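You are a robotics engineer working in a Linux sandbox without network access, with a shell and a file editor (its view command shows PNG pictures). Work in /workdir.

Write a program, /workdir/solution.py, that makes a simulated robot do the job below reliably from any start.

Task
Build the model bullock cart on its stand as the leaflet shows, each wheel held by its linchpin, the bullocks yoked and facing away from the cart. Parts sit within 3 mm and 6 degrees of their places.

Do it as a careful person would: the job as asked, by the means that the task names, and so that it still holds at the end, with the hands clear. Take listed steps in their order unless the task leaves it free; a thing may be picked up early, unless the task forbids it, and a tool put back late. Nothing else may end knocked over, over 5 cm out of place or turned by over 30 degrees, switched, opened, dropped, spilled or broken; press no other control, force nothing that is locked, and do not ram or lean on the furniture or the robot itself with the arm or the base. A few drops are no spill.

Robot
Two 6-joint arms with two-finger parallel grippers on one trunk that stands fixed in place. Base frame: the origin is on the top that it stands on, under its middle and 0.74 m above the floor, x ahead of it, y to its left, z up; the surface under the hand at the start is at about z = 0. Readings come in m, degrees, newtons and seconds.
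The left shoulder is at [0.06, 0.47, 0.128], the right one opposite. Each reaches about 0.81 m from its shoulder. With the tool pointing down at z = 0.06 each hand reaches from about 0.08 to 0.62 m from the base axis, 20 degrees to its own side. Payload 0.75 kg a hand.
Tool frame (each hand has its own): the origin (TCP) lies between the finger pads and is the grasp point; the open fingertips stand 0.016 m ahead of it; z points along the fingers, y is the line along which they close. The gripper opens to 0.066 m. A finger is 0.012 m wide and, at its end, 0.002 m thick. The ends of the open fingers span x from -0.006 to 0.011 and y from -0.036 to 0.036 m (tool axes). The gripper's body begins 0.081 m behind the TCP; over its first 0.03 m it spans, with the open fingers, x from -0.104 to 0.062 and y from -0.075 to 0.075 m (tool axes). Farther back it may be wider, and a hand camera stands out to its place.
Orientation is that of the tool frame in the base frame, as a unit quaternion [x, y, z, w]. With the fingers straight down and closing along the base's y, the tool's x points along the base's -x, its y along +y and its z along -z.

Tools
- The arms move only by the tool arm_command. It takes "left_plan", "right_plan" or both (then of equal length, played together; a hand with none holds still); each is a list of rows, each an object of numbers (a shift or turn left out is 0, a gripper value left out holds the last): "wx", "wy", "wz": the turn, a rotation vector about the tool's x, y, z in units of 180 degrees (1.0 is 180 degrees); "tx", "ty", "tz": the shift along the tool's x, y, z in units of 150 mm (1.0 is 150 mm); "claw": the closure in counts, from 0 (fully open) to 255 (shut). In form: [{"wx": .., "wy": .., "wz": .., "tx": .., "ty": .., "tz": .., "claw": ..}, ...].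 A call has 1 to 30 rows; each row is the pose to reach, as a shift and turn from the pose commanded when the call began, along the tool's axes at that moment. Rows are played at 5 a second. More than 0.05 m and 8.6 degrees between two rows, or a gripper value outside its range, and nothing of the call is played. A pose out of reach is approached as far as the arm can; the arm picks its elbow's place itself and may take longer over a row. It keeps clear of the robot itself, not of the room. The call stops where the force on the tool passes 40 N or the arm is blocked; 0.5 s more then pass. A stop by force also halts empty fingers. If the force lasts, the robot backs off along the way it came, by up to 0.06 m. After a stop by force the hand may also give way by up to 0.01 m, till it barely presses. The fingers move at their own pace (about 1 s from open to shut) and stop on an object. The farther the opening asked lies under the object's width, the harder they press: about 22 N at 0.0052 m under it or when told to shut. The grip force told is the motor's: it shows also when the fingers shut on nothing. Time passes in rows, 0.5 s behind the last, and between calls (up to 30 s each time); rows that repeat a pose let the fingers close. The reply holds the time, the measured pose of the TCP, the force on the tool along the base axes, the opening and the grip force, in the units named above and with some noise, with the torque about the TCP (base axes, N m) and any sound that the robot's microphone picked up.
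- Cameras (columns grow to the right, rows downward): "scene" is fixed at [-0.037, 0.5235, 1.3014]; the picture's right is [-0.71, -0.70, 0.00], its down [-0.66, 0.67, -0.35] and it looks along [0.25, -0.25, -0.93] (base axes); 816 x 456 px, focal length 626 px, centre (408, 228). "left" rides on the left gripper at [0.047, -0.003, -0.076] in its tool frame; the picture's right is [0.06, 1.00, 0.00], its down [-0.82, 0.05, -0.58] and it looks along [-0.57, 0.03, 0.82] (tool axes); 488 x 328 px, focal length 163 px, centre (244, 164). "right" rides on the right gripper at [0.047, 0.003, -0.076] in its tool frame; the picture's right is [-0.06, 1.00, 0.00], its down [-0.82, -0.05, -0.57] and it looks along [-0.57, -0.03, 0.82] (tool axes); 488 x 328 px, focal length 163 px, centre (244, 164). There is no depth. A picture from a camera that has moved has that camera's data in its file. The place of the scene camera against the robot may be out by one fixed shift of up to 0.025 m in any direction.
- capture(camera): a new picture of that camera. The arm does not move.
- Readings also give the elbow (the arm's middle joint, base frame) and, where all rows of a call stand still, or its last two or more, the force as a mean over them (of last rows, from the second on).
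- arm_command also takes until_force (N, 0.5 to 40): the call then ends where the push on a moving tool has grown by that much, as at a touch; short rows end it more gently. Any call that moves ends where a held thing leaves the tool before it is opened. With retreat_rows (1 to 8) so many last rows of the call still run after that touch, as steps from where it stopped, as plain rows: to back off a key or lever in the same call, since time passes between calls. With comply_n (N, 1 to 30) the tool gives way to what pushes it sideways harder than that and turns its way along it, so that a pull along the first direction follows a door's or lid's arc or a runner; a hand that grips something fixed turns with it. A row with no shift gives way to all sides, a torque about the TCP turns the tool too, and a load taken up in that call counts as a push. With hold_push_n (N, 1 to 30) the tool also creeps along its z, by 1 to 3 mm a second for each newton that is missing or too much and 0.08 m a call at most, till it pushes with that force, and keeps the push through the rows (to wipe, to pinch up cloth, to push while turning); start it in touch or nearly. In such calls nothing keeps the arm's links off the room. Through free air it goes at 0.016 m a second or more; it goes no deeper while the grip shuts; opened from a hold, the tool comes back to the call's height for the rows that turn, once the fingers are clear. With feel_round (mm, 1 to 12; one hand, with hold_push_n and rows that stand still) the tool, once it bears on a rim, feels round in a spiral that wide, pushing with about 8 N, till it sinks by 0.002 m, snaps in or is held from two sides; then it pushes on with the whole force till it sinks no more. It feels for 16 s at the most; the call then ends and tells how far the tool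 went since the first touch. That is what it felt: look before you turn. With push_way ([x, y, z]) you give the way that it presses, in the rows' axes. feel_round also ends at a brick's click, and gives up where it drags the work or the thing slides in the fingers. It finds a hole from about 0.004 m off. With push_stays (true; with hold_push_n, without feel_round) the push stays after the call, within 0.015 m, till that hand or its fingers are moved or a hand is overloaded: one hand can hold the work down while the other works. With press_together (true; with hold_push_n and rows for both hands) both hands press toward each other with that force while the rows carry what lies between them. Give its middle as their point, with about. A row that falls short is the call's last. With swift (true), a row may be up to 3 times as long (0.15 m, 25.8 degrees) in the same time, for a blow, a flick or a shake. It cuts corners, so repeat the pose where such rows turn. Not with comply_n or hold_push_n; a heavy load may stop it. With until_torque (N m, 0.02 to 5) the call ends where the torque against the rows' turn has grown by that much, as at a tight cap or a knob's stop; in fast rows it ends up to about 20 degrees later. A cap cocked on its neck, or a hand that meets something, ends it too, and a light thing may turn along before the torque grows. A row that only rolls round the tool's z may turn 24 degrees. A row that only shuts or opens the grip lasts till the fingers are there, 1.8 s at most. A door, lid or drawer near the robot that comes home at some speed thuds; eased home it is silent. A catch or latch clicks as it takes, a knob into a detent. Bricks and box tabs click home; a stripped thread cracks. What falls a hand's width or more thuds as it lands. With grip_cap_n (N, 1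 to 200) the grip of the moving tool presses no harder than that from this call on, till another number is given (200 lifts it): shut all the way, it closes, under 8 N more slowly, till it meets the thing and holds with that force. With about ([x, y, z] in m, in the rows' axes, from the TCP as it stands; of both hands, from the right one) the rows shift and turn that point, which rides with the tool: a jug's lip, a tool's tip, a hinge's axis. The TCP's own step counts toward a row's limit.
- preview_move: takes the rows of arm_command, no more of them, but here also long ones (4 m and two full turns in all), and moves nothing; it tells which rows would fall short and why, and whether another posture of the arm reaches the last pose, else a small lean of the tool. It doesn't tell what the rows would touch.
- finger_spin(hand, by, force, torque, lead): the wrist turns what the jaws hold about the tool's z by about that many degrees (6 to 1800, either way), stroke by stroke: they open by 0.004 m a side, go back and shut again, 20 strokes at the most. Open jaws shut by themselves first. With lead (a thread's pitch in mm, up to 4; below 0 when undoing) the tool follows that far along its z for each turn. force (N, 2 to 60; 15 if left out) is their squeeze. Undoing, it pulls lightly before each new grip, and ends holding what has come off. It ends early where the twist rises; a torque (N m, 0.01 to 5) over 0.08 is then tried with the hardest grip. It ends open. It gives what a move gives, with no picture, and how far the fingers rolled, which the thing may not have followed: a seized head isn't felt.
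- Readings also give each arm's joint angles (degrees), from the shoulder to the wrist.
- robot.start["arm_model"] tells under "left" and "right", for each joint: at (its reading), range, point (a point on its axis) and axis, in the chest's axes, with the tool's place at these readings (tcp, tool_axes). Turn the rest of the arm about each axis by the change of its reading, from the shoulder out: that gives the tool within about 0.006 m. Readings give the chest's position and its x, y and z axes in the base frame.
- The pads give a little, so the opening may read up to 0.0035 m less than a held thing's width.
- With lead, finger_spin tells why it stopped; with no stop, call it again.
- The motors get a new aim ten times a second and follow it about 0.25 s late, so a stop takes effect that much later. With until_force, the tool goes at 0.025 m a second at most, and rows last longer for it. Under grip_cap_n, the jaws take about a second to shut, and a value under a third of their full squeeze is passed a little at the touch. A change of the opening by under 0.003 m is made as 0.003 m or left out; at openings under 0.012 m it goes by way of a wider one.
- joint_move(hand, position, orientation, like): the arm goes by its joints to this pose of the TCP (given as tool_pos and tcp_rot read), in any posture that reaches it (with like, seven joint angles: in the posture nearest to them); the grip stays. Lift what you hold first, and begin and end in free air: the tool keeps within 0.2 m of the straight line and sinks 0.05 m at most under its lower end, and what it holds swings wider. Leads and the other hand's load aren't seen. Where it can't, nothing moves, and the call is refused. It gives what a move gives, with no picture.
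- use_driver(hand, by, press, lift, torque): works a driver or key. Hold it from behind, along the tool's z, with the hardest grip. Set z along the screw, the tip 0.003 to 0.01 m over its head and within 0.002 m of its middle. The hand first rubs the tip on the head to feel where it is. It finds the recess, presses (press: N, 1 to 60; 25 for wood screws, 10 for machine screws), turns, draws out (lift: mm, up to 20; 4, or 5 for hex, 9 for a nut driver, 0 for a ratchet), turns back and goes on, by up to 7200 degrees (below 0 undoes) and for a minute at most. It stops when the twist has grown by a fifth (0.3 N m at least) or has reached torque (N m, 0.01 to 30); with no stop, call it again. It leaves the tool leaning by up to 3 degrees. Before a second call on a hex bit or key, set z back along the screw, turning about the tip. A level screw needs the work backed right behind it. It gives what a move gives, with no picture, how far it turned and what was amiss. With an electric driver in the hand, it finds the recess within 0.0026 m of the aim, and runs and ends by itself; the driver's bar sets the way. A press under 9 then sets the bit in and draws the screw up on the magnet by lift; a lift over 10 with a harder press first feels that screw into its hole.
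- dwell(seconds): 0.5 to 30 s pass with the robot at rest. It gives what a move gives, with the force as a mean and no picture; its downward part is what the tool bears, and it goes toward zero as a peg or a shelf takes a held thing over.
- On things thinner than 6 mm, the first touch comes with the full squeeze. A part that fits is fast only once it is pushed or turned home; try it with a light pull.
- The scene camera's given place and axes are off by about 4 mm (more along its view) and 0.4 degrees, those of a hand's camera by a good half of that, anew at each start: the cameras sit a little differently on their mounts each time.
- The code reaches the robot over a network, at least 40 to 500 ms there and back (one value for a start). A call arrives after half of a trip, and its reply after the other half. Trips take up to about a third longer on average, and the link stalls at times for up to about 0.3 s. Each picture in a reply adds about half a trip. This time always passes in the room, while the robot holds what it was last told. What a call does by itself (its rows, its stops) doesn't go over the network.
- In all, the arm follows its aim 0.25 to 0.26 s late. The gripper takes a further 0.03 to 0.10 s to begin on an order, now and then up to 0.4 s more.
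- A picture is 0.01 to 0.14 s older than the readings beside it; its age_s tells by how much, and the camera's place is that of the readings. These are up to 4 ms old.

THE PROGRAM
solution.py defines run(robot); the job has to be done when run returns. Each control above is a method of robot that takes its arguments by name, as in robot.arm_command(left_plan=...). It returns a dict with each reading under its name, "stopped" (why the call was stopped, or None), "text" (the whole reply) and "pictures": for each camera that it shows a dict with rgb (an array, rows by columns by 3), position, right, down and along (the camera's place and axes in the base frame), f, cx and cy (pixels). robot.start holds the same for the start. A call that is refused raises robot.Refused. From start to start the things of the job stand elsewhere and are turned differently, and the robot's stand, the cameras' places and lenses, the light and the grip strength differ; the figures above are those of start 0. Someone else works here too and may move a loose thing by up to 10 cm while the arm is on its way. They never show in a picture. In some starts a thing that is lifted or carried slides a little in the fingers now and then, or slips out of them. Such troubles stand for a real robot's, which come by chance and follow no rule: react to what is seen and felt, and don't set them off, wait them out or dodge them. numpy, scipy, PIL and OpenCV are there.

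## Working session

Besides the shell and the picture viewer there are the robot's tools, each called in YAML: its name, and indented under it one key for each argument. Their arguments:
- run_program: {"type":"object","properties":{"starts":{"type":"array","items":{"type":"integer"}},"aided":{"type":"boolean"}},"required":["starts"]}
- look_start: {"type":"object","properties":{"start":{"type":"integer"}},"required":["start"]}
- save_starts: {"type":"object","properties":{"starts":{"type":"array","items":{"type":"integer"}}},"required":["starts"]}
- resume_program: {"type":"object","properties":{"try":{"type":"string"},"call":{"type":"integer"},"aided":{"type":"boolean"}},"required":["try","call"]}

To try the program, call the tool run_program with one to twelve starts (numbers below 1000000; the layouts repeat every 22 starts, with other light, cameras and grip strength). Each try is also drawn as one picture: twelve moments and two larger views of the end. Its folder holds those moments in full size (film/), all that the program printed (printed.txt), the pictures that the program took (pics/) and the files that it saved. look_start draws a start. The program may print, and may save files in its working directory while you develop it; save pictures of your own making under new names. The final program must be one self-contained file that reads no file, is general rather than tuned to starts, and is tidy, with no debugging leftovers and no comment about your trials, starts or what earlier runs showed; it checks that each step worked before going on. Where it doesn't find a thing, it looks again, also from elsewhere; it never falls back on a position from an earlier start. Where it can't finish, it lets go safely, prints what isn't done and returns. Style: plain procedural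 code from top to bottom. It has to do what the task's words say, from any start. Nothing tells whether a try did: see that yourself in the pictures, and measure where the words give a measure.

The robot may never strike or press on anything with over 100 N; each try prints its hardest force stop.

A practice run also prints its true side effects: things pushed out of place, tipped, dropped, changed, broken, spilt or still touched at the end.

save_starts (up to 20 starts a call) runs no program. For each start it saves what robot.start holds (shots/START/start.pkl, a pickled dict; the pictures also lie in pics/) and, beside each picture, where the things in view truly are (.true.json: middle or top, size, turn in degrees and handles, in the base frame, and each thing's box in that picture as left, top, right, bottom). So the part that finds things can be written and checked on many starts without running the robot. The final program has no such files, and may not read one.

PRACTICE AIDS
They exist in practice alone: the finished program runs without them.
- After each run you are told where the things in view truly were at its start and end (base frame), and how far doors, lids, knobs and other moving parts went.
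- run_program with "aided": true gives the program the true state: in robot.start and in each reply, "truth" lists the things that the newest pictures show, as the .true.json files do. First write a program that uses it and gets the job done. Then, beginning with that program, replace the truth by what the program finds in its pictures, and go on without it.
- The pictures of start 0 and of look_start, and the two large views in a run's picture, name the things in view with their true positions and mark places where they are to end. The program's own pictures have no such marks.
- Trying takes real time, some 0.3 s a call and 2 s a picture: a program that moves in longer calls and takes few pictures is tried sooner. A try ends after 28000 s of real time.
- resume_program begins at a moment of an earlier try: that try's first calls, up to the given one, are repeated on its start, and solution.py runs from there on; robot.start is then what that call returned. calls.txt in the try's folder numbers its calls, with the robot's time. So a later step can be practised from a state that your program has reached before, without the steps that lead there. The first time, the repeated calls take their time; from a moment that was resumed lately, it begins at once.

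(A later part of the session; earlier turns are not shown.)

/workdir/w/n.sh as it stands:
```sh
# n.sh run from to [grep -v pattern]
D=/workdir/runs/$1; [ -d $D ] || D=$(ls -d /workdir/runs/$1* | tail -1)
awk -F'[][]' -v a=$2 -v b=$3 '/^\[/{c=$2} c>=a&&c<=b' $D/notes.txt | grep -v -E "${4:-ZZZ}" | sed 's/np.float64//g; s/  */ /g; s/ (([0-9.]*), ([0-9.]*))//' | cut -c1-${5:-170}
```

run_program:
  starts: [21,14,43,36]
  aided: true

```text
start 21: the program ran to its end; ended at 64 s after 38 calls; force stops 2, the hardest at 40 N; side effects: none; picture: runs/034_start21/film.png
truly, at the start (base frame, m): cart stand middle [0.306, 0.183, 0.04], turned -90.0 degrees; cart wheel middle [0.405, 0.525, 0.044], turned 0.0 degrees; brass linchpin middle [0.221, 0.52, 0.02], turned 51.0 degrees; cart side rail middle [0.377, -0.121, 0.026], turned -92.0 degrees; cart wheel middle [0.405, 0.45, 0.044], turned 0.0 degrees; brass linchpin middle [0.193, 0.476, 0.006], turned -12.0 degrees; cart side rail middle [0.374, -0.176, 0.026], turned -92.0 degrees; white toy bullock middle [0.394, 0.37, 0.047], turned -90.0 degrees; black toy bullock middle [0.378, -0.062, 0.047], turned -92.0 degrees; cart bed middle [0.316, 0.006, 0.035], turned -92.0 degrees; cart yoke middle [0.227, -0.12, 0.027], turned -92.0 degrees; green peg doll middle [0.251, 0.627, 0.021], turned -111.0 degrees; cart body board middle [0.309, -0.074, 0.011], turned -92.0 degrees; green cloth middle [0.388, -0.278, 0.024], its own corners [[0.388, -0.267, 0.001], [0.304, -0.326, 0.002], [0.439, -0.246, 0.033], [0.515, -0.295, 0.001]], 17% lying open; cart leaflet middle [0.605, 0.209, 0.133], turned -90.0 degrees; yellow plug middle [0.259, -0.392, 0.02], turned -90.0 degrees
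truly, at the end (base frame, m): cart stand middle [0.306, 0.183, 0.04], turned -90.0 degrees; cart wheel middle [0.414, 0.525, 0.044], turned -1.0 degrees; brass linchpin middle [0.228, 0.527, 0.02], turned 51.0 degrees; cart side rail middle [0.377, -0.121, 0.026], turned -92.0 degrees; cart wheel middle [0.411, 0.45, 0.044], turned -2.0 degrees; brass linchpin middle [0.193, 0.476, 0.006], turned -12.0 degrees; cart side rail middle [0.374, -0.176, 0.026], turned -92.0 degrees; white toy bullock middle [0.397, 0.37, 0.047], turned -92.0 degrees; black toy bullock middle [0.378, -0.062, 0.047], turned -92.0 degrees; cart bed middle [0.316, 0.006, 0.035], turned -92.0 degrees; cart yoke middle [0.227, -0.12, 0.027], turned -92.0 degrees; cart wheel board middle [0.351, 0.452, 0.007], turned -92.0 degrees; yellow plug middle [0.259, -0.434, 0.02], turned -90.0 degrees; yellow plug middle [0.259, -0.392, 0.02], turned -90.0 degrees; green plug middle [0.259, -0.476, 0.02], turned -90.0 degrees; green plug middle [0.259, -0.518, 0.02], turned -90.0 degrees

start 14: the program ran to its end; ended at 52 s after 36 calls; force stops 3, the hardest at 40 N; side effects: none; picture: runs/034_start14/film.png
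truly, at the start (base frame, m): cart stand middle [0.327, 0.197, 0.04], turned -91.0 degrees; cart wheel middle [0.393, 0.521, 0.044], turned 1.0 degrees; brass linchpin middle [0.236, 0.608, 0.006], turned -137.0 degrees; cart side rail middle [0.403, -0.085, 0.026], turned -88.0 degrees; cart wheel middle [0.394, 0.446, 0.044], turned 1.0 degrees; brass linchpin middle [0.217, 0.465, 0.02], turned 97.0 degrees; cart side rail middle [0.406, -0.14, 0.026], turned -88.0 degrees; white toy bullock middle [0.384, 0.366, 0.047], turned -89.0 degrees; black toy bullock middle [0.401, -0.025, 0.047], turned -88.0 degrees; cart bed middle [0.333, 0.037, 0.035], turned -88.0 degrees; cart yoke middle [0.254, -0.096, 0.027], turned -88.0 degrees; green peg doll middle [0.254, 0.395, 0.025], turned -89.0 degrees; cart body board middle [0.332, -0.043, 0.011], turned -88.0 degrees; green cloth middle [0.388, -0.278, 0.024], its own corners [[0.388, -0.267, 0.001], [0.304, -0.326, 0.002], [0.439, -0.246, 0.033], [0.515, -0.295, 0.001]], 17% lying open; cart leaflet middle [0.61, 0.19, 0.133], turned -90.0 degrees; cart wheel board middle [0.334, 0.445, 0.007], turned -89.0 degrees
truly, at the end (base frame, m): cart stand middle [0.327, 0.197, 0.04], turned -91.0 degrees; cart wheel middle [0.399, 0.519, 0.044], turned 1.0 degrees; brass linchpin middle [0.236, 0.608, 0.006], turned -137.0 degrees; cart side rail middle [0.403, -0.085, 0.026], turned -88.0 degrees; cart wheel middle [0.401, 0.444, 0.044], turned 1.0 degrees; brass linchpin middle [0.225, 0.462, 0.02], turned 85.0 degrees; cart side rail middle [0.406, -0.14, 0.026], turned -88.0 degrees; white toy bullock middle [0.391, 0.364, 0.047], turned -89.0 degrees; black toy bullock middle [0.401, -0.025, 0.047], turned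 -88.0 degrees; cart bed middle [0.333, 0.037, 0.035], turned -88.0 degrees; cart yoke middle [0.254, -0.096, 0.027], turned -88.0 degrees; green peg doll middle [0.262, 0.392, 0.025], turned -90.0 degrees; cart wheel board middle [0.341, 0.443, 0.007], turned -89.0 degrees; yellow plug middle [0.259, -0.434, 0.02], turned -90.0 degrees; yellow plug middle [0.259, -0.392, 0.02], turned -90.0 degrees; green plug middle [0.259, -0.476, 0.02], turned -90.0 degrees

start 43: the program ran to its end; ended at 60 s after 47 calls; force stops 0; side effects: none; picture: runs/034_start43/film.png
truly, at the start (base frame, m): cart stand middle [0.306, 0.183, 0.04], turned -90.0 degrees; cart wheel middle [0.405, 0.525, 0.044], turned 0.0 degrees; brass linchpin middle [0.221, 0.52, 0.02], turned 51.0 degrees; cart side rail middle [0.377, -0.122, 0.026], turned -92.0 degrees; cart wheel middle [0.405, 0.45, 0.044], turned 0.0 degrees; brass linchpin middle [0.193, 0.476, 0.006], turned -12.0 degrees; cart side rail middle [0.374, -0.177, 0.026], turned -92.0 degrees; white toy bullock middle [0.394, 0.37, 0.047], turned -90.0 degrees; black toy bullock middle [0.378, -0.062, 0.047], turned -92.0 degrees; cart bed middle [0.316, 0.006, 0.035], turned -92.0 degrees; cart yoke middle [0.227, -0.12, 0.027], turned -92.0 degrees; green peg doll middle [0.251, 0.627, 0.021], turned -111.0 degrees; cart body board middle [0.308, -0.074, 0.011], turned -92.0 degrees; green cloth middle [0.388, -0.278, 0.024], its own corners [[0.387, -0.268, 0.001], [0.304, -0.326, 0.002], [0.439, -0.246, 0.033], [0.515, -0.295, 0.001]], 17% lying open; cart leaflet middle [0.606, 0.209, 0.133], turned -90.0 degrees; yellow plug middle [0.259, -0.392, 0.02], turned -90.0 degrees
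truly, at the end (base frame, m): cart stand middle [0.306, 0.183, 0.04], turned -90.0 degrees; cart wheel middle [0.441, 0.523, 0.044], turned -8.0 degrees; brass linchpin middle [0.257, 0.547, 0.02], turned 45.0 degrees; cart side rail middle [0.377, -0.122, 0.026], turned -92.0 degrees; cart wheel middle [0.429, 0.45, 0.044], turned -9.0 degrees; brass linchpin middle [0.181, 0.448, 0.006], turned -13.0 degrees; cart side rail middle [0.374, -0.177, 0.026], turned -92.0 degrees; white toy bullock middle [0.405, 0.372, 0.047], turned -100.0 degrees; black toy bullock middle [0.378, -0.062, 0.047], turned -92.0 degrees; cart bed middle [0.316, 0.006, 0.035], turned -92.0 degrees; cart yoke middle [0.227, -0.12, 0.027], turned -92.0 degrees; green peg doll middle [0.251, 0.627, 0.021], turned -111.0 degrees; white plug middle [0.259, 0.704, 0.02], turned -90.0 degrees; cart wheel board middle [0.37, 0.459, 0.007], turned -99.0 degrees; white plug middle [0.259, 0.746, 0.02], turned -90.0 degrees; yellow plug middle [0.259, -0.434, 0.02], turned -90.0 degrees

start 36: the program ran to its end; ended at 42 s after 27 calls; force stops 0; side effects: none; picture: runs/034_start36/film.png
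truly, at the start (base frame, m): cart stand middle [0.327, 0.197, 0.04], turned -91.0 degrees; cart wheel middle [0.393, 0.521, 0.044], turned 1.0 degrees; cart side rail middle [0.403, -0.085, 0.026], turned -88.0 degrees; cart wheel middle [0.394, 0.446, 0.044], turned 1.0 degrees; brass linchpin middle [0.217, 0.465, 0.02], turned 97.0 degrees; cart side rail middle [0.406, -0.14, 0.026], turned -88.0 degrees; white toy bullock middle [0.384, 0.366, 0.047], turned -89.0 degrees; black toy bullock middle [0.401, -0.025, 0.047], turned -88.0 degrees; cart bed middle [0.333, 0.037, 0.035], turned -88.0 degrees; cart yoke middle [0.254, -0.096, 0.027], turned -88.0 degrees; green peg doll middle [0.254, 0.395, 0.025], turned -89.0 degrees; cart body board middle [0.332, -0.043, 0.011], turned -88.0 degrees; green cloth middle [0.388, -0.278, 0.024], its own corners [[0.388, -0.267, 0.001], [0.304, -0.326, 0.002], [0.439, -0.246, 0.033], [0.515, -0.295, 0.001]], 17% lying open; cart leaflet middle [0.61, 0.19, 0.133], turned -90.0 degrees; yellow plug middle [0.259, -0.392, 0.02], turned -90.0 degrees; cart wheel board middle [0.334, 0.445, 0.007], turned -89.0 degrees
truly, at the end (base frame, m): cart stand middle [0.327, 0.197, 0.04], turned -91.0 degrees; cart wheel middle [0.4, 0.52, 0.044], turned 0.0 degrees; cart side rail middle [0.403, -0.085, 0.026], turned -88.0 degrees; cart wheel middle [0.402, 0.445, 0.044], turned 0.0 degrees; brass linchpin middle [0.225, 0.465, 0.02], turned 96.0 degrees; cart side rail middle [0.406, -0.14, 0.026], turned -88.0 degrees; white toy bullock middle [0.391, 0.365, 0.047], turned -90.0 degrees; black toy bullock middle [0.401, -0.025, 0.047], turned -88.0 degrees; cart bed middle [0.333, 0.037, 0.035], turned -88.0 degrees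; cart yoke middle [0.254, -0.096, 0.027], turned -88.0 degrees; green peg doll middle [0.261, 0.394, 0.025], turned -90.0 degrees; cart wheel board middle [0.341, 0.444, 0.007], turned -90.0 degrees; yellow plug middle [0.259, -0.434, 0.02], turned -90.0 degrees; yellow plug middle [0.259, -0.392, 0.02], turned -90.0 degrees; green plug middle [0.259, -0.476, 0.02], turned -90.0 degrees; green plug middle [0.259, -0.518, 0.02], turned -90.0 degrees
```

```bash
cd /workdir; for s in 21 14 43 36; do sh w/n.sh 034_start$s 19 999 'settle|views| pic|^left|^right|^chest|END' 150; done
```

```text
[25] est [225.68 517.33 19.52]
[26] before tip [238.8 517.6 27.5] gap 56.1 F [0.3, -0.1, 4.3] pin [221 520 20] t0 y51 board [345 450 7] t0 y-90
[28] after 44 tip [241.1 517.3 24. ] gap 43.9 F [-3.1, -0.5, 10.1] pin [222 521 20] t6 y51 board [345 450 7] t0 y-90
[29] !! arm_command stopped in row 4 (left hand): the force on the tool passed its limit at 40 N (the readings are from after the stop); the commanded
[30] after 36 tip [242.4 517.9 24.1] gap 44.3 F [0.9, -0.1, 0.9] pin [222 521 20] t8 y51 board [345 451 7] t0 y-90
[31] !! arm_command stopped in row 7 (left hand): the force on the tool passed its limit at 40 N (the readings are from after the stop); the commanded
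[32] after 24 tip [242.8 518.2 21.8] gap 32.5 F [3.4, -0.4, 5.9] pin [229 527 20] t12 y49 board [351 452 7] t0 y-92
[36] refresh tip [242.6 517.7 61.1] gap 40.3 F [5.3, 1.9, 0.8] pin [228 527 20] t22 y51 board [351 452 7] t0 y-92
[23] est [216.17 464.53 19.39]
[24] before tip [229.7 465.1 27.3] gap 56.1 F [1.0, 0.7, 4.1] pin [217 465 20] t0 y97 board [334 445 7] t0 y-89
[25] !! arm_command stopped in row 18 (left hand): the force on the tool passed its limit at 40 N (the readings are from after the stop); the commande
[26] after 44 tip [231. 465.5 23.5] gap 44.0 F [1.5, -0.1, 0.0] pin [219 465 20] t2 y97 board [334 445 7] t0 y-89
[27] !! arm_command stopped in row 5 (left hand): the force on the tool passed its limit at 40 N (the readings are from after the stop); the commanded
[28] after 36 tip [231.2 465.2 23.4] gap 44.0 F [-0.2, -1.3, 5.1] pin [219 465 20] t2 y97 board [335 445 7] t0 y-89
[29] !! arm_command stopped in row 6 (left hand): the force on the tool passed its limit at 40 N (the readings are from after the stop); the commanded
[30] after 24 tip [231.7 466.1 22. ] gap 36.0 F [-1.5, -0.4, -0.7] pin [224 463 20] t2 y84 board [340 443 7] t0 y-89
[34] refresh tip [231.5 466.5 62.4] gap 40.0 F [6.2, -0.4, -1.1] pin [225 462 20] t1 y85 board [341 443 7] t0 y-89
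[25] est [227.53 521.11 20.06]
[26] before tip [206.6 516.9 39.8] gap 7.7 F [-6.6, -0.2, 19.6] pin [226 524 20] t0 y50 board [348 452 7] t0 y-91
[28] at -11 20 tip [211. 517.8 38.6] gap 7.7 F [-16.2, -2.2, 18.0] pin [230 527 20] t0 y49 board [352 452 7] t0 y-92
[30] at -8 19 tip [214. 517.6 37.3] gap 7.7 F [-16.3, -1.3, 21.0] pin [234 530 20] t0 y48 board [354 453 7] t0 y-93
[32] at -4 17 tip [217.2 518. 35.6] gap 7.7 F [-15.5, -1.0, 18.5] pin [238 532 20] t1 y47 board [357 454 7] t0 y-94
[34] at -1 16 tip [217.8 517.3 30.7] gap 7.7 F [-11.2, -0.5, 3.7] pin [244 536 20] t1 y46 board [361 455 7] t0 y-95
[36] at 2 14 tip [220.6 517.3 30.2] gap 7.9 F [-4.7, -0.5, 0.4] pin [247 538 20] t2 y45 board [363 455 7] t0 y-96
[38] at 5 12 tip [222. 517.7 28.5] gap 8.1 F [-8.1, 0.7, 9.6] pin [252 540 19] t4 y44 board [366 456 7] t0 y-97
[40] at 8 11 tip [227.9 517.4 27. ] gap 7.7 F [-8.9, -1.0, 3.6] pin [256 544 20] t7 y43 board [368 457 7] t0 y-98
[42] at 12 9 tip [229.2 516.4 24.1] gap 7.7 F [-9.7, -0.7, 3.4] pin [258 547 20] t8 y42 board [370 459 7] t0 y-99
[45] refresh tip [227.8 516.1 59.2] gap 39.6 F [-1.9, 0.2, 3.4] pin [257 547 20] t18 y44 board [370 459 7] t0 y-99
[24] SETBACK something is in the way of the left hand
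[25] refresh tip [195.5 463.8 36.1] gap 7.2 F [1.7, 0.3, 4.7] pin [225 465 20] t2 y97 board [341 444 7] t0 y-90
```

```bash
cd /workdir; ls; wc -l src/*.py; cat w/mk.sh; ls runs 2>/dev/null | tail -5
```

```text
dev
pics
runs
shots
solution.py
src
start0
w
  196 src/p1_geometry.py
  117 src/p2_shapes.py
  255 src/p3_edges.py
  140 src/p4_filter.py
  280 src/p5_motion.py
  205 src/p6_looking.py
  221 src/p6x_search.py
  273 src/p7_planning.py
  245 src/p8_actions.py
   70 src/p8x_pins.py
   81 src/p9_job.py
 2083 total
# mk.sh            -> dev wrapper; mk.sh run call -> resume wrapper
if [ -n "$1" ]; then X="resume(robot,'$1',$2)"; else X="lib.run(Rob(robot))"; fi
cat > /workdir/solution.py <<F
import sys; sys.path.insert(0,'/workdir/dev')
from harness import *
def run(robot):
  try: $X
  finally: save()
F
033_start8
034_start14
034_start21
034_start36
034_start43
```

```bash
cd /workdir; cat src/p1_geometry.py src/p2_shapes.py
```

```text
import itertools
from contextlib import suppress
from functools import lru_cache
from types import SimpleNamespace

import cv2
import numpy as np
from numpy.linalg import inv, norm
from scipy.spatial import cKDTree
from scipy.spatial.transform import Rotation


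class Record(SimpleNamespace):
    """Named values. A record equals only itself."""
    __eq__, __ne__, __hash__ = object.__eq__, object.__ne__, object.__hash__


# ---------------------------------------------------------------- poses

MM, DEG = 1e-3, np.pi / 180
X, Y, Z = np.eye(3)


def frame(place=(0, 0, 0), axes=np.eye(3)):
    pose = np.eye(4)
    pose[:3, :3], pose[:3, 3] = axes, place
    return pose


def turn(axis, angle):
    return frame(axes=cv2.Rodrigues(np.asarray(axis, float) * angle)[0])


def from_twist(twist):
    return frame(twist[:3], cv2.Rodrigues(np.array(twist[3:], float))[0])


def to_twist(pose):
    return np.r_[pose[:3, 3], Rotation.from_matrix(pose[:3, :3]).as_rotvec()]


def adjoint(pose):
    """Carries a twist from the pose's own axes into its parent's."""
    out = np.kron(np.eye(2), pose[:3, :3])
    out[:3, 3:] = np.cross(pose[:3, 3], pose[:3, :3].T).T
    return out


def apply(pose, points):
    return np.asarray(points) @ pose[:3, :3].T + pose[:3, 3]


def unit(vector):
    return vector / (norm(vector, axis=-1, keepdims=True) + 1e-12)


def spread(mm, degrees):
    """The covariance of a twist with these standard deviations."""
    return np.diag(np.r_[np.broadcast_to(mm, 3) * MM, np.broadcast_to(degrees, 3) * DEG] ** 2)


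# ---------------------------------------------------------------- arm kinematics

SHOULDER = {"left": np.array([0.06, 0.47, 0.128]), "right": np.array([0.06, -0.47, 0.128])}
UPPER_ARM, FOREARM, HAND_LENGTH = np.array([0.06, 0, 0.3]), 0.3, 0.1997
FLANGE = turn(Y, np.pi / 2)[:3, :3]


def linkage(side, q):
    """The tool's pose, and a point on and the direction of each joint's axis."""
    axes, directions = np.eye(3), []
    points = [SHOULDER[side]]
    links = (0 * X, UPPER_ARM, FOREARM * X, 0 * X, 0 * X, HAND_LENGTH * X)
    for angle, axis, link in zip(q, (Z, Y, Y, X, Y, X), links):
        directions.append(axes @ axis)
        axes = axes @ cv2.Rodrigues(axis * angle)[0]
        points.append(points[-1] + axes @ link)
    return frame(points[-1], axes @ FLANGE), np.array(points[:-1]), np.array(directions)


def tool_at(side, q):
    return linkage(side, q)[0]


def jacobian(side, q):
    """The tool's twist, in its own axes, for a turn of each joint."""
    tool, points, directions = linkage(side, q)
    axes = tool[:3, :3]
    return np.hstack([np.cross(directions, tool[:3, 3] - points) @ axes, directions @ axes]).T


def joints_at(side, tool):
    """Elbow-up joint angles for one tool pose or an array of them."""
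    tx, ty, tz, place = (tool[..., :3, k] for k in range(4))
    wrist = place - HAND_LENGTH * tz - SHOULDER[side]
    far, upper = norm(wrist, axis=-1), norm(UPPER_ARM)
    rise = np.arcsin(wrist[..., 2] / far)
    at_shoulder = np.arccos(np.clip((upper**2 + far**2 - FOREARM**2) / (2 * upper * far), -1, 1))
    at_wrist = np.arccos(np.clip((FOREARM**2 + far**2 - upper**2) / (2 * FOREARM * far), -1, 1))
    waist, pitch = np.arctan2(wrist[..., 1], wrist[..., 0]), at_wrist - rise
    shoulder = np.arctan2(UPPER_ARM[2], UPPER_ARM[0]) - rise - at_shoulder
    along = np.stack([np.cos(waist) * np.cos(pitch), np.sin(waist) * np.cos(pitch), -np.sin(pitch)], -1)
    across = np.stack([-np.sin(waist), np.cos(waist), 0 * waist], -1)
    roll = np.arctan2((across * tz).sum(-1), (np.cross(across, along) * tz).sum(-1))
    bend = np.arccos(np.clip((along * tz).sum(-1), -1, 1))
    spin = np.arctan2((along * ty).sum(-1), -(along * tx).sum(-1))
    return np.stack([waist, shoulder, pitch - shoulder, roll, bend, spin], -1)


# ---------------------------------------------------------------- convex solids
# A solid is given, in millimetres, as a stack of rings with equally many corners.


def box(x0, x1, y0, y1, z0, z1):
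    return np.array([[(x0, y0, z), (x1, y0, z), (x1, y1, z), (x0, y1, z)] for z in (z0, z1)], float)


def lathe(outline, at=(0, 0, 0), axis=2, corners=20):
    """A round solid from (radius, height) pairs."""
    a = np.arange(corners) * 2 * np.pi / corners
    rings = np.array([np.c_[r * np.cos(a), r * np.sin(a), np.full(corners, h)] for r, h in outline])
    return np.roll(rings, axis + 1, -1) + at


def egg(at, radii, pitch=0):
    a = np.linspace(0.2, np.pi - 0.2, 8)
    ball = lathe(zip(np.sin(a), -np.cos(a)), axis=0, corners=14)
    return apply(turn(Y, pitch * DEG), ball * radii) + at


def rod(start, end, start_radius, end_radius):
    way = np.subtract(end, start)
    axes = Rotation.align_vectors([way], [Z])[0].as_matrix()
    return apply(frame(start, axes), lathe([(start_radius, 0), (end_radius, norm(way))], corners=8))


def convex(rings):
    """The planes of a solid, and its edges with the normals of the faces at either side."""
    here = np.asarray(rings, float) * MM
    beside = np.roll(here, -1, 1)
    count, corners = here.shape[:2]
    middle = here.mean((0, 1))
    normals = np.vstack([np.cross(beside[1:] - here[:-1], here[1:] - beside[:-1]).reshape(-1, 3),
                         np.cross(here, beside).sum(1)[[0, -1]]])
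    on_face = np.vstack([(here[1:] + here[:-1] + beside[1:] + beside[:-1]).reshape(-1, 3) / 4,
                         here.mean(1)[[0, -1]]])
    normals = unit(normals) * np.sign(((on_face - middle) * normals).sum(1))[:, None]
    sides = np.arange((count - 1) * corners).reshape(-1, corners)
    faces = np.vstack([np.full(corners, sides.size), sides, np.full(corners, sides.size + 1)])
    return Record(rings=here, normals=normals, offsets=(normals * on_face).sum(1),
                  middle=middle, radius=norm(here - middle, axis=2).max(),
                  starts=np.vstack([here.reshape(-1, 3), here[:-1].reshape(-1, 3)]),
                  ends=np.vstack([beside.reshape(-1, 3), here[1:].reshape(-1, 3)]),
                  face_a=normals[np.r_[faces[:-1].ravel(), sides.ravel()]],
                  face_b=normals[np.r_[faces[1:].ravel(), np.roll(sides, 1, 1).ravel()]])


def surface_points(rings, spacing):
    """Points that cover the surface of a solid."""
    ends = [np.broadcast_to(rings[k].mean(0), rings[:1].shape) for k in (0, -1)]
    grid = np.vstack([ends[0], rings, ends[1]])
    grid = np.hstack([grid, grid[:, :1]])
    for _ in range(2):
        steps = np.ceil(norm(np.diff(grid, axis=0), axis=2).max(1) / spacing).astype(int)
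        strips = [np.linspace(a, b, n, endpoint=False) for a, b, n in zip(grid, grid[1:], steps)]
        grid = np.vstack(strips + [grid[-1:]]).swapaxes(0, 1)
    points = grid.reshape(-1, 3)
    return points[np.unique(np.round(points / spacing * 1.3), axis=0, return_index=True)[1]]


SMOOTH, CREASE, MOUTH = range(3)


def shape(*pieces):
    """A rigid shape from (paint, rings, holes...) pieces. One without paint only blocks the view."""
    solids, edges = [], []
    for paint, rings, *holes in pieces:
        solid = convex(rings)
        solid.paint, solid.holes = paint, [convex(hole) for hole in holes]
        solids.append(solid)
        for body in ([solid] + solid.holes if paint else []):
            faces = np.array([body.face_a, body.face_b])
            kind = np.where(faces.prod(0).sum(1) < 0.6, CREASE, SMOOTH)
            on_surface = ((body.starts + body.ends) / 2 @ solid.normals.T - solid.offsets).max(1) > -0.05 * MM
            if body is not solid:
                kind[:] = MOUTH
                faces *= np.where(abs(faces @ body.normals[-1]) > 0.9, 1, -1)[..., None]
            columns = body.starts, body.ends, *faces, kind, np.full(len(kind), paint)
            edges.append([column[on_surface] for column in columns])
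    starts, ends, face_a, face_b, kind, paint = map(np.concatenate, zip(*edges))
    middles, radii = np.array([s.middle for s in solids]), np.array([s.radius for s in solids])
    corners = np.vstack([s.rings.reshape(-1, 3) for s in solids])
    middle = (corners.min(0) + corners.max(0)) / 2
    return Record(solids=solids, middles=middles, radii=radii, corners=corners, middle=middle,
                  radius=norm(corners - middle, axis=1).max(), starts=starts, ends=ends,
                  face_a=face_a, face_b=face_b, kind=kind, paint=paint)


# ---------------------------------------------------------------- shapes (millimetres)
# The stand's frame is the cart's: x points from the axle to the bullocks and y to the cart's left.

SIDES = (1, -1)
AXLE_X, AXLE_Z, PIN_Y = -65, 58, 60
PEGS_X, YOKE_X = (-88, -45), 97.6


def peg(x, radius, foot, top):
    return "brown", lathe([(radius, foot), (radius, top - 2), (radius - 1, top)], (x, 0, 0))


def spindle(side):
    outline = [(5, 34 * side), (5, 65 * side), (2.6, 70 * side)]
    return "steel", lathe(outline, (AXLE_X, 0, AXLE_Z), axis=1, corners=12)


STAND = shape(
    ("grey", box(-135, 135, -80, 80, 2, 16), *[box(41.4, 102.6, 20.4 * s, 43.6 * s, 8, 16) for s in SIDES]),
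    ("black", box(-90, -30, -7.2, 7.2, 16, 50)),
    ("brown", box(-100, -20, -18, 18, 50, 68)),
    ("brown", box(-73, -57, -34, 34, 50, 67)),
    *[spindle(s) for s in SIDES], *[peg(x, 3.8, 68, 79.5) for x in PEGS_X])
BOARD = shape(("pine", box(-140, 140, -130, 130, 0, 14)))
LEAFLET = shape(("white", apply(turn(Y, 35.8 * DEG), box(-2, 0, -240, 240, 0, 326))))
WHEEL = shape(
    ("red", lathe([(10.4, -10), (10.4, 10)]), lathe([(5.3, -10), (5.3, 10)])),
    ("tyre", lathe([(40, -4), (40, 4)], corners=48), lathe([(33, -4), (33, 4)], corners=48)),
    ("", lathe([(32, -1.5), (32, 1.5)])))
PIN = shape(
    ("brass", lathe([(0.5, 0), (1.15, 2.2), (1.15, 12.7)])),
    ("brass", lathe([(2.75, 12.7), (2.75, 19.9)])),
    ("brass", lathe([(2.9, 19.9), (6, 23), (6, 34.1), (3.1, 37.1)])))
DOLL = shape(
    ("green", lathe([(5.8, 0), (7, 1.4), (7, 22.5), (6.5, 25), (3.8, 28.3)])),
    ("skin", egg((0, 0, 32.6), (5.7, 5.9, 5.9), 90)),
    ("green", egg((0, 0, 37.5), (3.6, 6.7, 6.7), 90)))
YOKE = shape(
    ("orange", box(-6.5, 6.5, -50, 50, 0, 10), lathe([(4, 0), (4, 10)])),
    *[("orange", egg((0, 51 * s, 5), (5.5, 5.3, 5.2))) for s in SIDES])
BED = shape(
    ("yellow", box(-125, 0, -28, 28, 0, 12), *[box(-117.8, -32.3, 18.9 * s, 25.1 * s, 4, 12) for s in SIDES],
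     *[lathe([(4.7, 0), (4.7, 12)], (x, 0, 0)) for x in PEGS_X], lathe([(7.7, 4), (7.7, 12)], (-14, 0, 0))),
    ("yellow", box(-1, 106.3, -5.9, 5.9, 0.2, 11.9)),
    peg(YOKE_X, 3.5, 12, 26.1))
RAIL = shape(
    ("blue", box(-46.1, 46.1, -2.35, 2.35, 36, 42.7)),
    ("blue", box(-42, 42, -2.35, 2.35, 0.2, 12.1)),
    *[("blue", box(x - 2.9, x + 2.9, -1.8, 1.8, 12.1, 36)) for x in np.linspace(-38.4, 38.4, 7)])


def bullock(coat):
    pieces = [("pink", egg((-8.2, 0, 55.2), (13.1, 13.2, 14.3))),
              ("green", box(-29.8, 29.8, -11, 11, 0.2, 7.4)),
              (coat, egg((-3.9, 0, 51.9), (32.2, 12.6, 16.3))),
              (coat, egg((4.1, 0, 69), (8, 6.1, 8.1))),
              (coat, egg((26, 0, 60.1), (14.9, 7.6, 11.2))),
              (coat, egg((45.1, 0, 64.1), (11.9, 7.2, 7.9), 35)),
              (coat, rod((-33, 0, 55.7), (-38.7, 0, 44.9), 1.1, 1.1)),
              (coat, rod((-38.7, 0, 44.9), (-37.8, 0, 27.4), 1.1, 1.1))]
    for s in SIDES:
        pieces += [(coat, rod((x, 5.9 * s, 7.4), (x, 6.5 * s, 46), 2.8, 4.4)) for x in (-23.9, 17.4)]
        pieces += [(coat, egg((40.1, 9.6 * s, 66), (1.5, 3.9, 2))),
                   ("orange", rod((41.2, 3 * s, 68.2), (41.1, 8 * s, 76.8), 2.1, 1.6)),
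                   ("orange", rod((41.1, 8 * s, 76.8), (42.1, 6 * s, 86), 1.6, 0.6))]
    return shape(*pieces)


# The hand, in the tool's frame. The middle of a fingertip's edge is at TIP.
TIP = np.array([3.7, 0, 15.7])


def finger_ring(z, outer=None):
    back = TIP[2] - z
    near, far, inner, outer = -1.4 - 0.36 * back, 8.9 + 0.19 * back, 0.1 * back - 0.1, outer or 0.8 + 0.48 * back
    return [(near, inner, z), (far, inner, z), (far, outer, z), (near, outer, z)]


FINGER_END = np.array([finger_ring(TIP[2]), finger_ring(-25)])
FINGER_ROOT = [np.array([finger_ring(-25), finger_ring(-42, 25), finger_ring(-58, 25)]),
               lathe([(10, 7.3), (10, 26.5)], (16, 0, -50.5), axis=1, corners=12), box(-19, 18.5, 7.6, 26, -81, -57)]
PALM = [box(-25, 20, -78, 78, -103, -74), box(-105, -25, -22, 22, -135, -88), box(-32, 32, -32, 32, -200, -103)]
CAMERA_BOX = box(20, 60, -12, 12, -111, -74)


def hand_shape(gap):
    pieces = [("black", FINGER_END)] + [("", rings) for rings in FINGER_ROOT]
    fingers = [(paint, (rings + Y * gap / 2 / MM) * (1, s, 1)) for s in SIDES for paint, rings in pieces]
    return shape(*fingers, *[("", rings) for rings in PALM])


def balls(solids, spacing, radius):
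    """Balls (x, y, z, radius) in metres that cover some solids."""
    points = np.vstack([surface_points(rings, spacing) for rings in solids])
    return np.c_[points, np.full(len(points), radius)] * MM


FINGER_BALLS = np.vstack([balls([np.array([finger_ring(TIP[2]), finger_ring(0)])], 3, 0),
                          balls([np.array([finger_ring(0), finger_ring(-25)])], 5, 1.5), balls(FINGER_ROOT, 12, 5)])
PALM_BALLS = balls(PALM + [CAMERA_BOX], 20, 10)
BASE_BALLS = balls([lathe([(105, 0), (105, 7)]), lathe([(75, 7), (75, 80)]), lathe([(50, 80), (50, 180)])], 7, 0)


def hand_balls(gap):
    finger = FINGER_BALLS + (0, gap / 2, 0, 0)
    return np.vstack([finger, finger * (1, -1, 1, 1), PALM_BALLS])


def skin(form):
    """Balls that cover a shape, closer together on its small solids and along its sharp edges."""
    sharp = form.kind == CREASE
    lines = [np.linspace(a, b, int(norm(a - b) / (2 * MM)), endpoint=False)
             for a, b in zip(form.starts[sharp], form.ends[sharp])]
    faces = [balls([solid.rings / MM], np.clip(solid.radius / MM / 12, 2.5, 7), 0) for solid in form.solids]
    return np.vstack(faces + [np.c_[line, np.zeros(len(line))] for line in lines])
```

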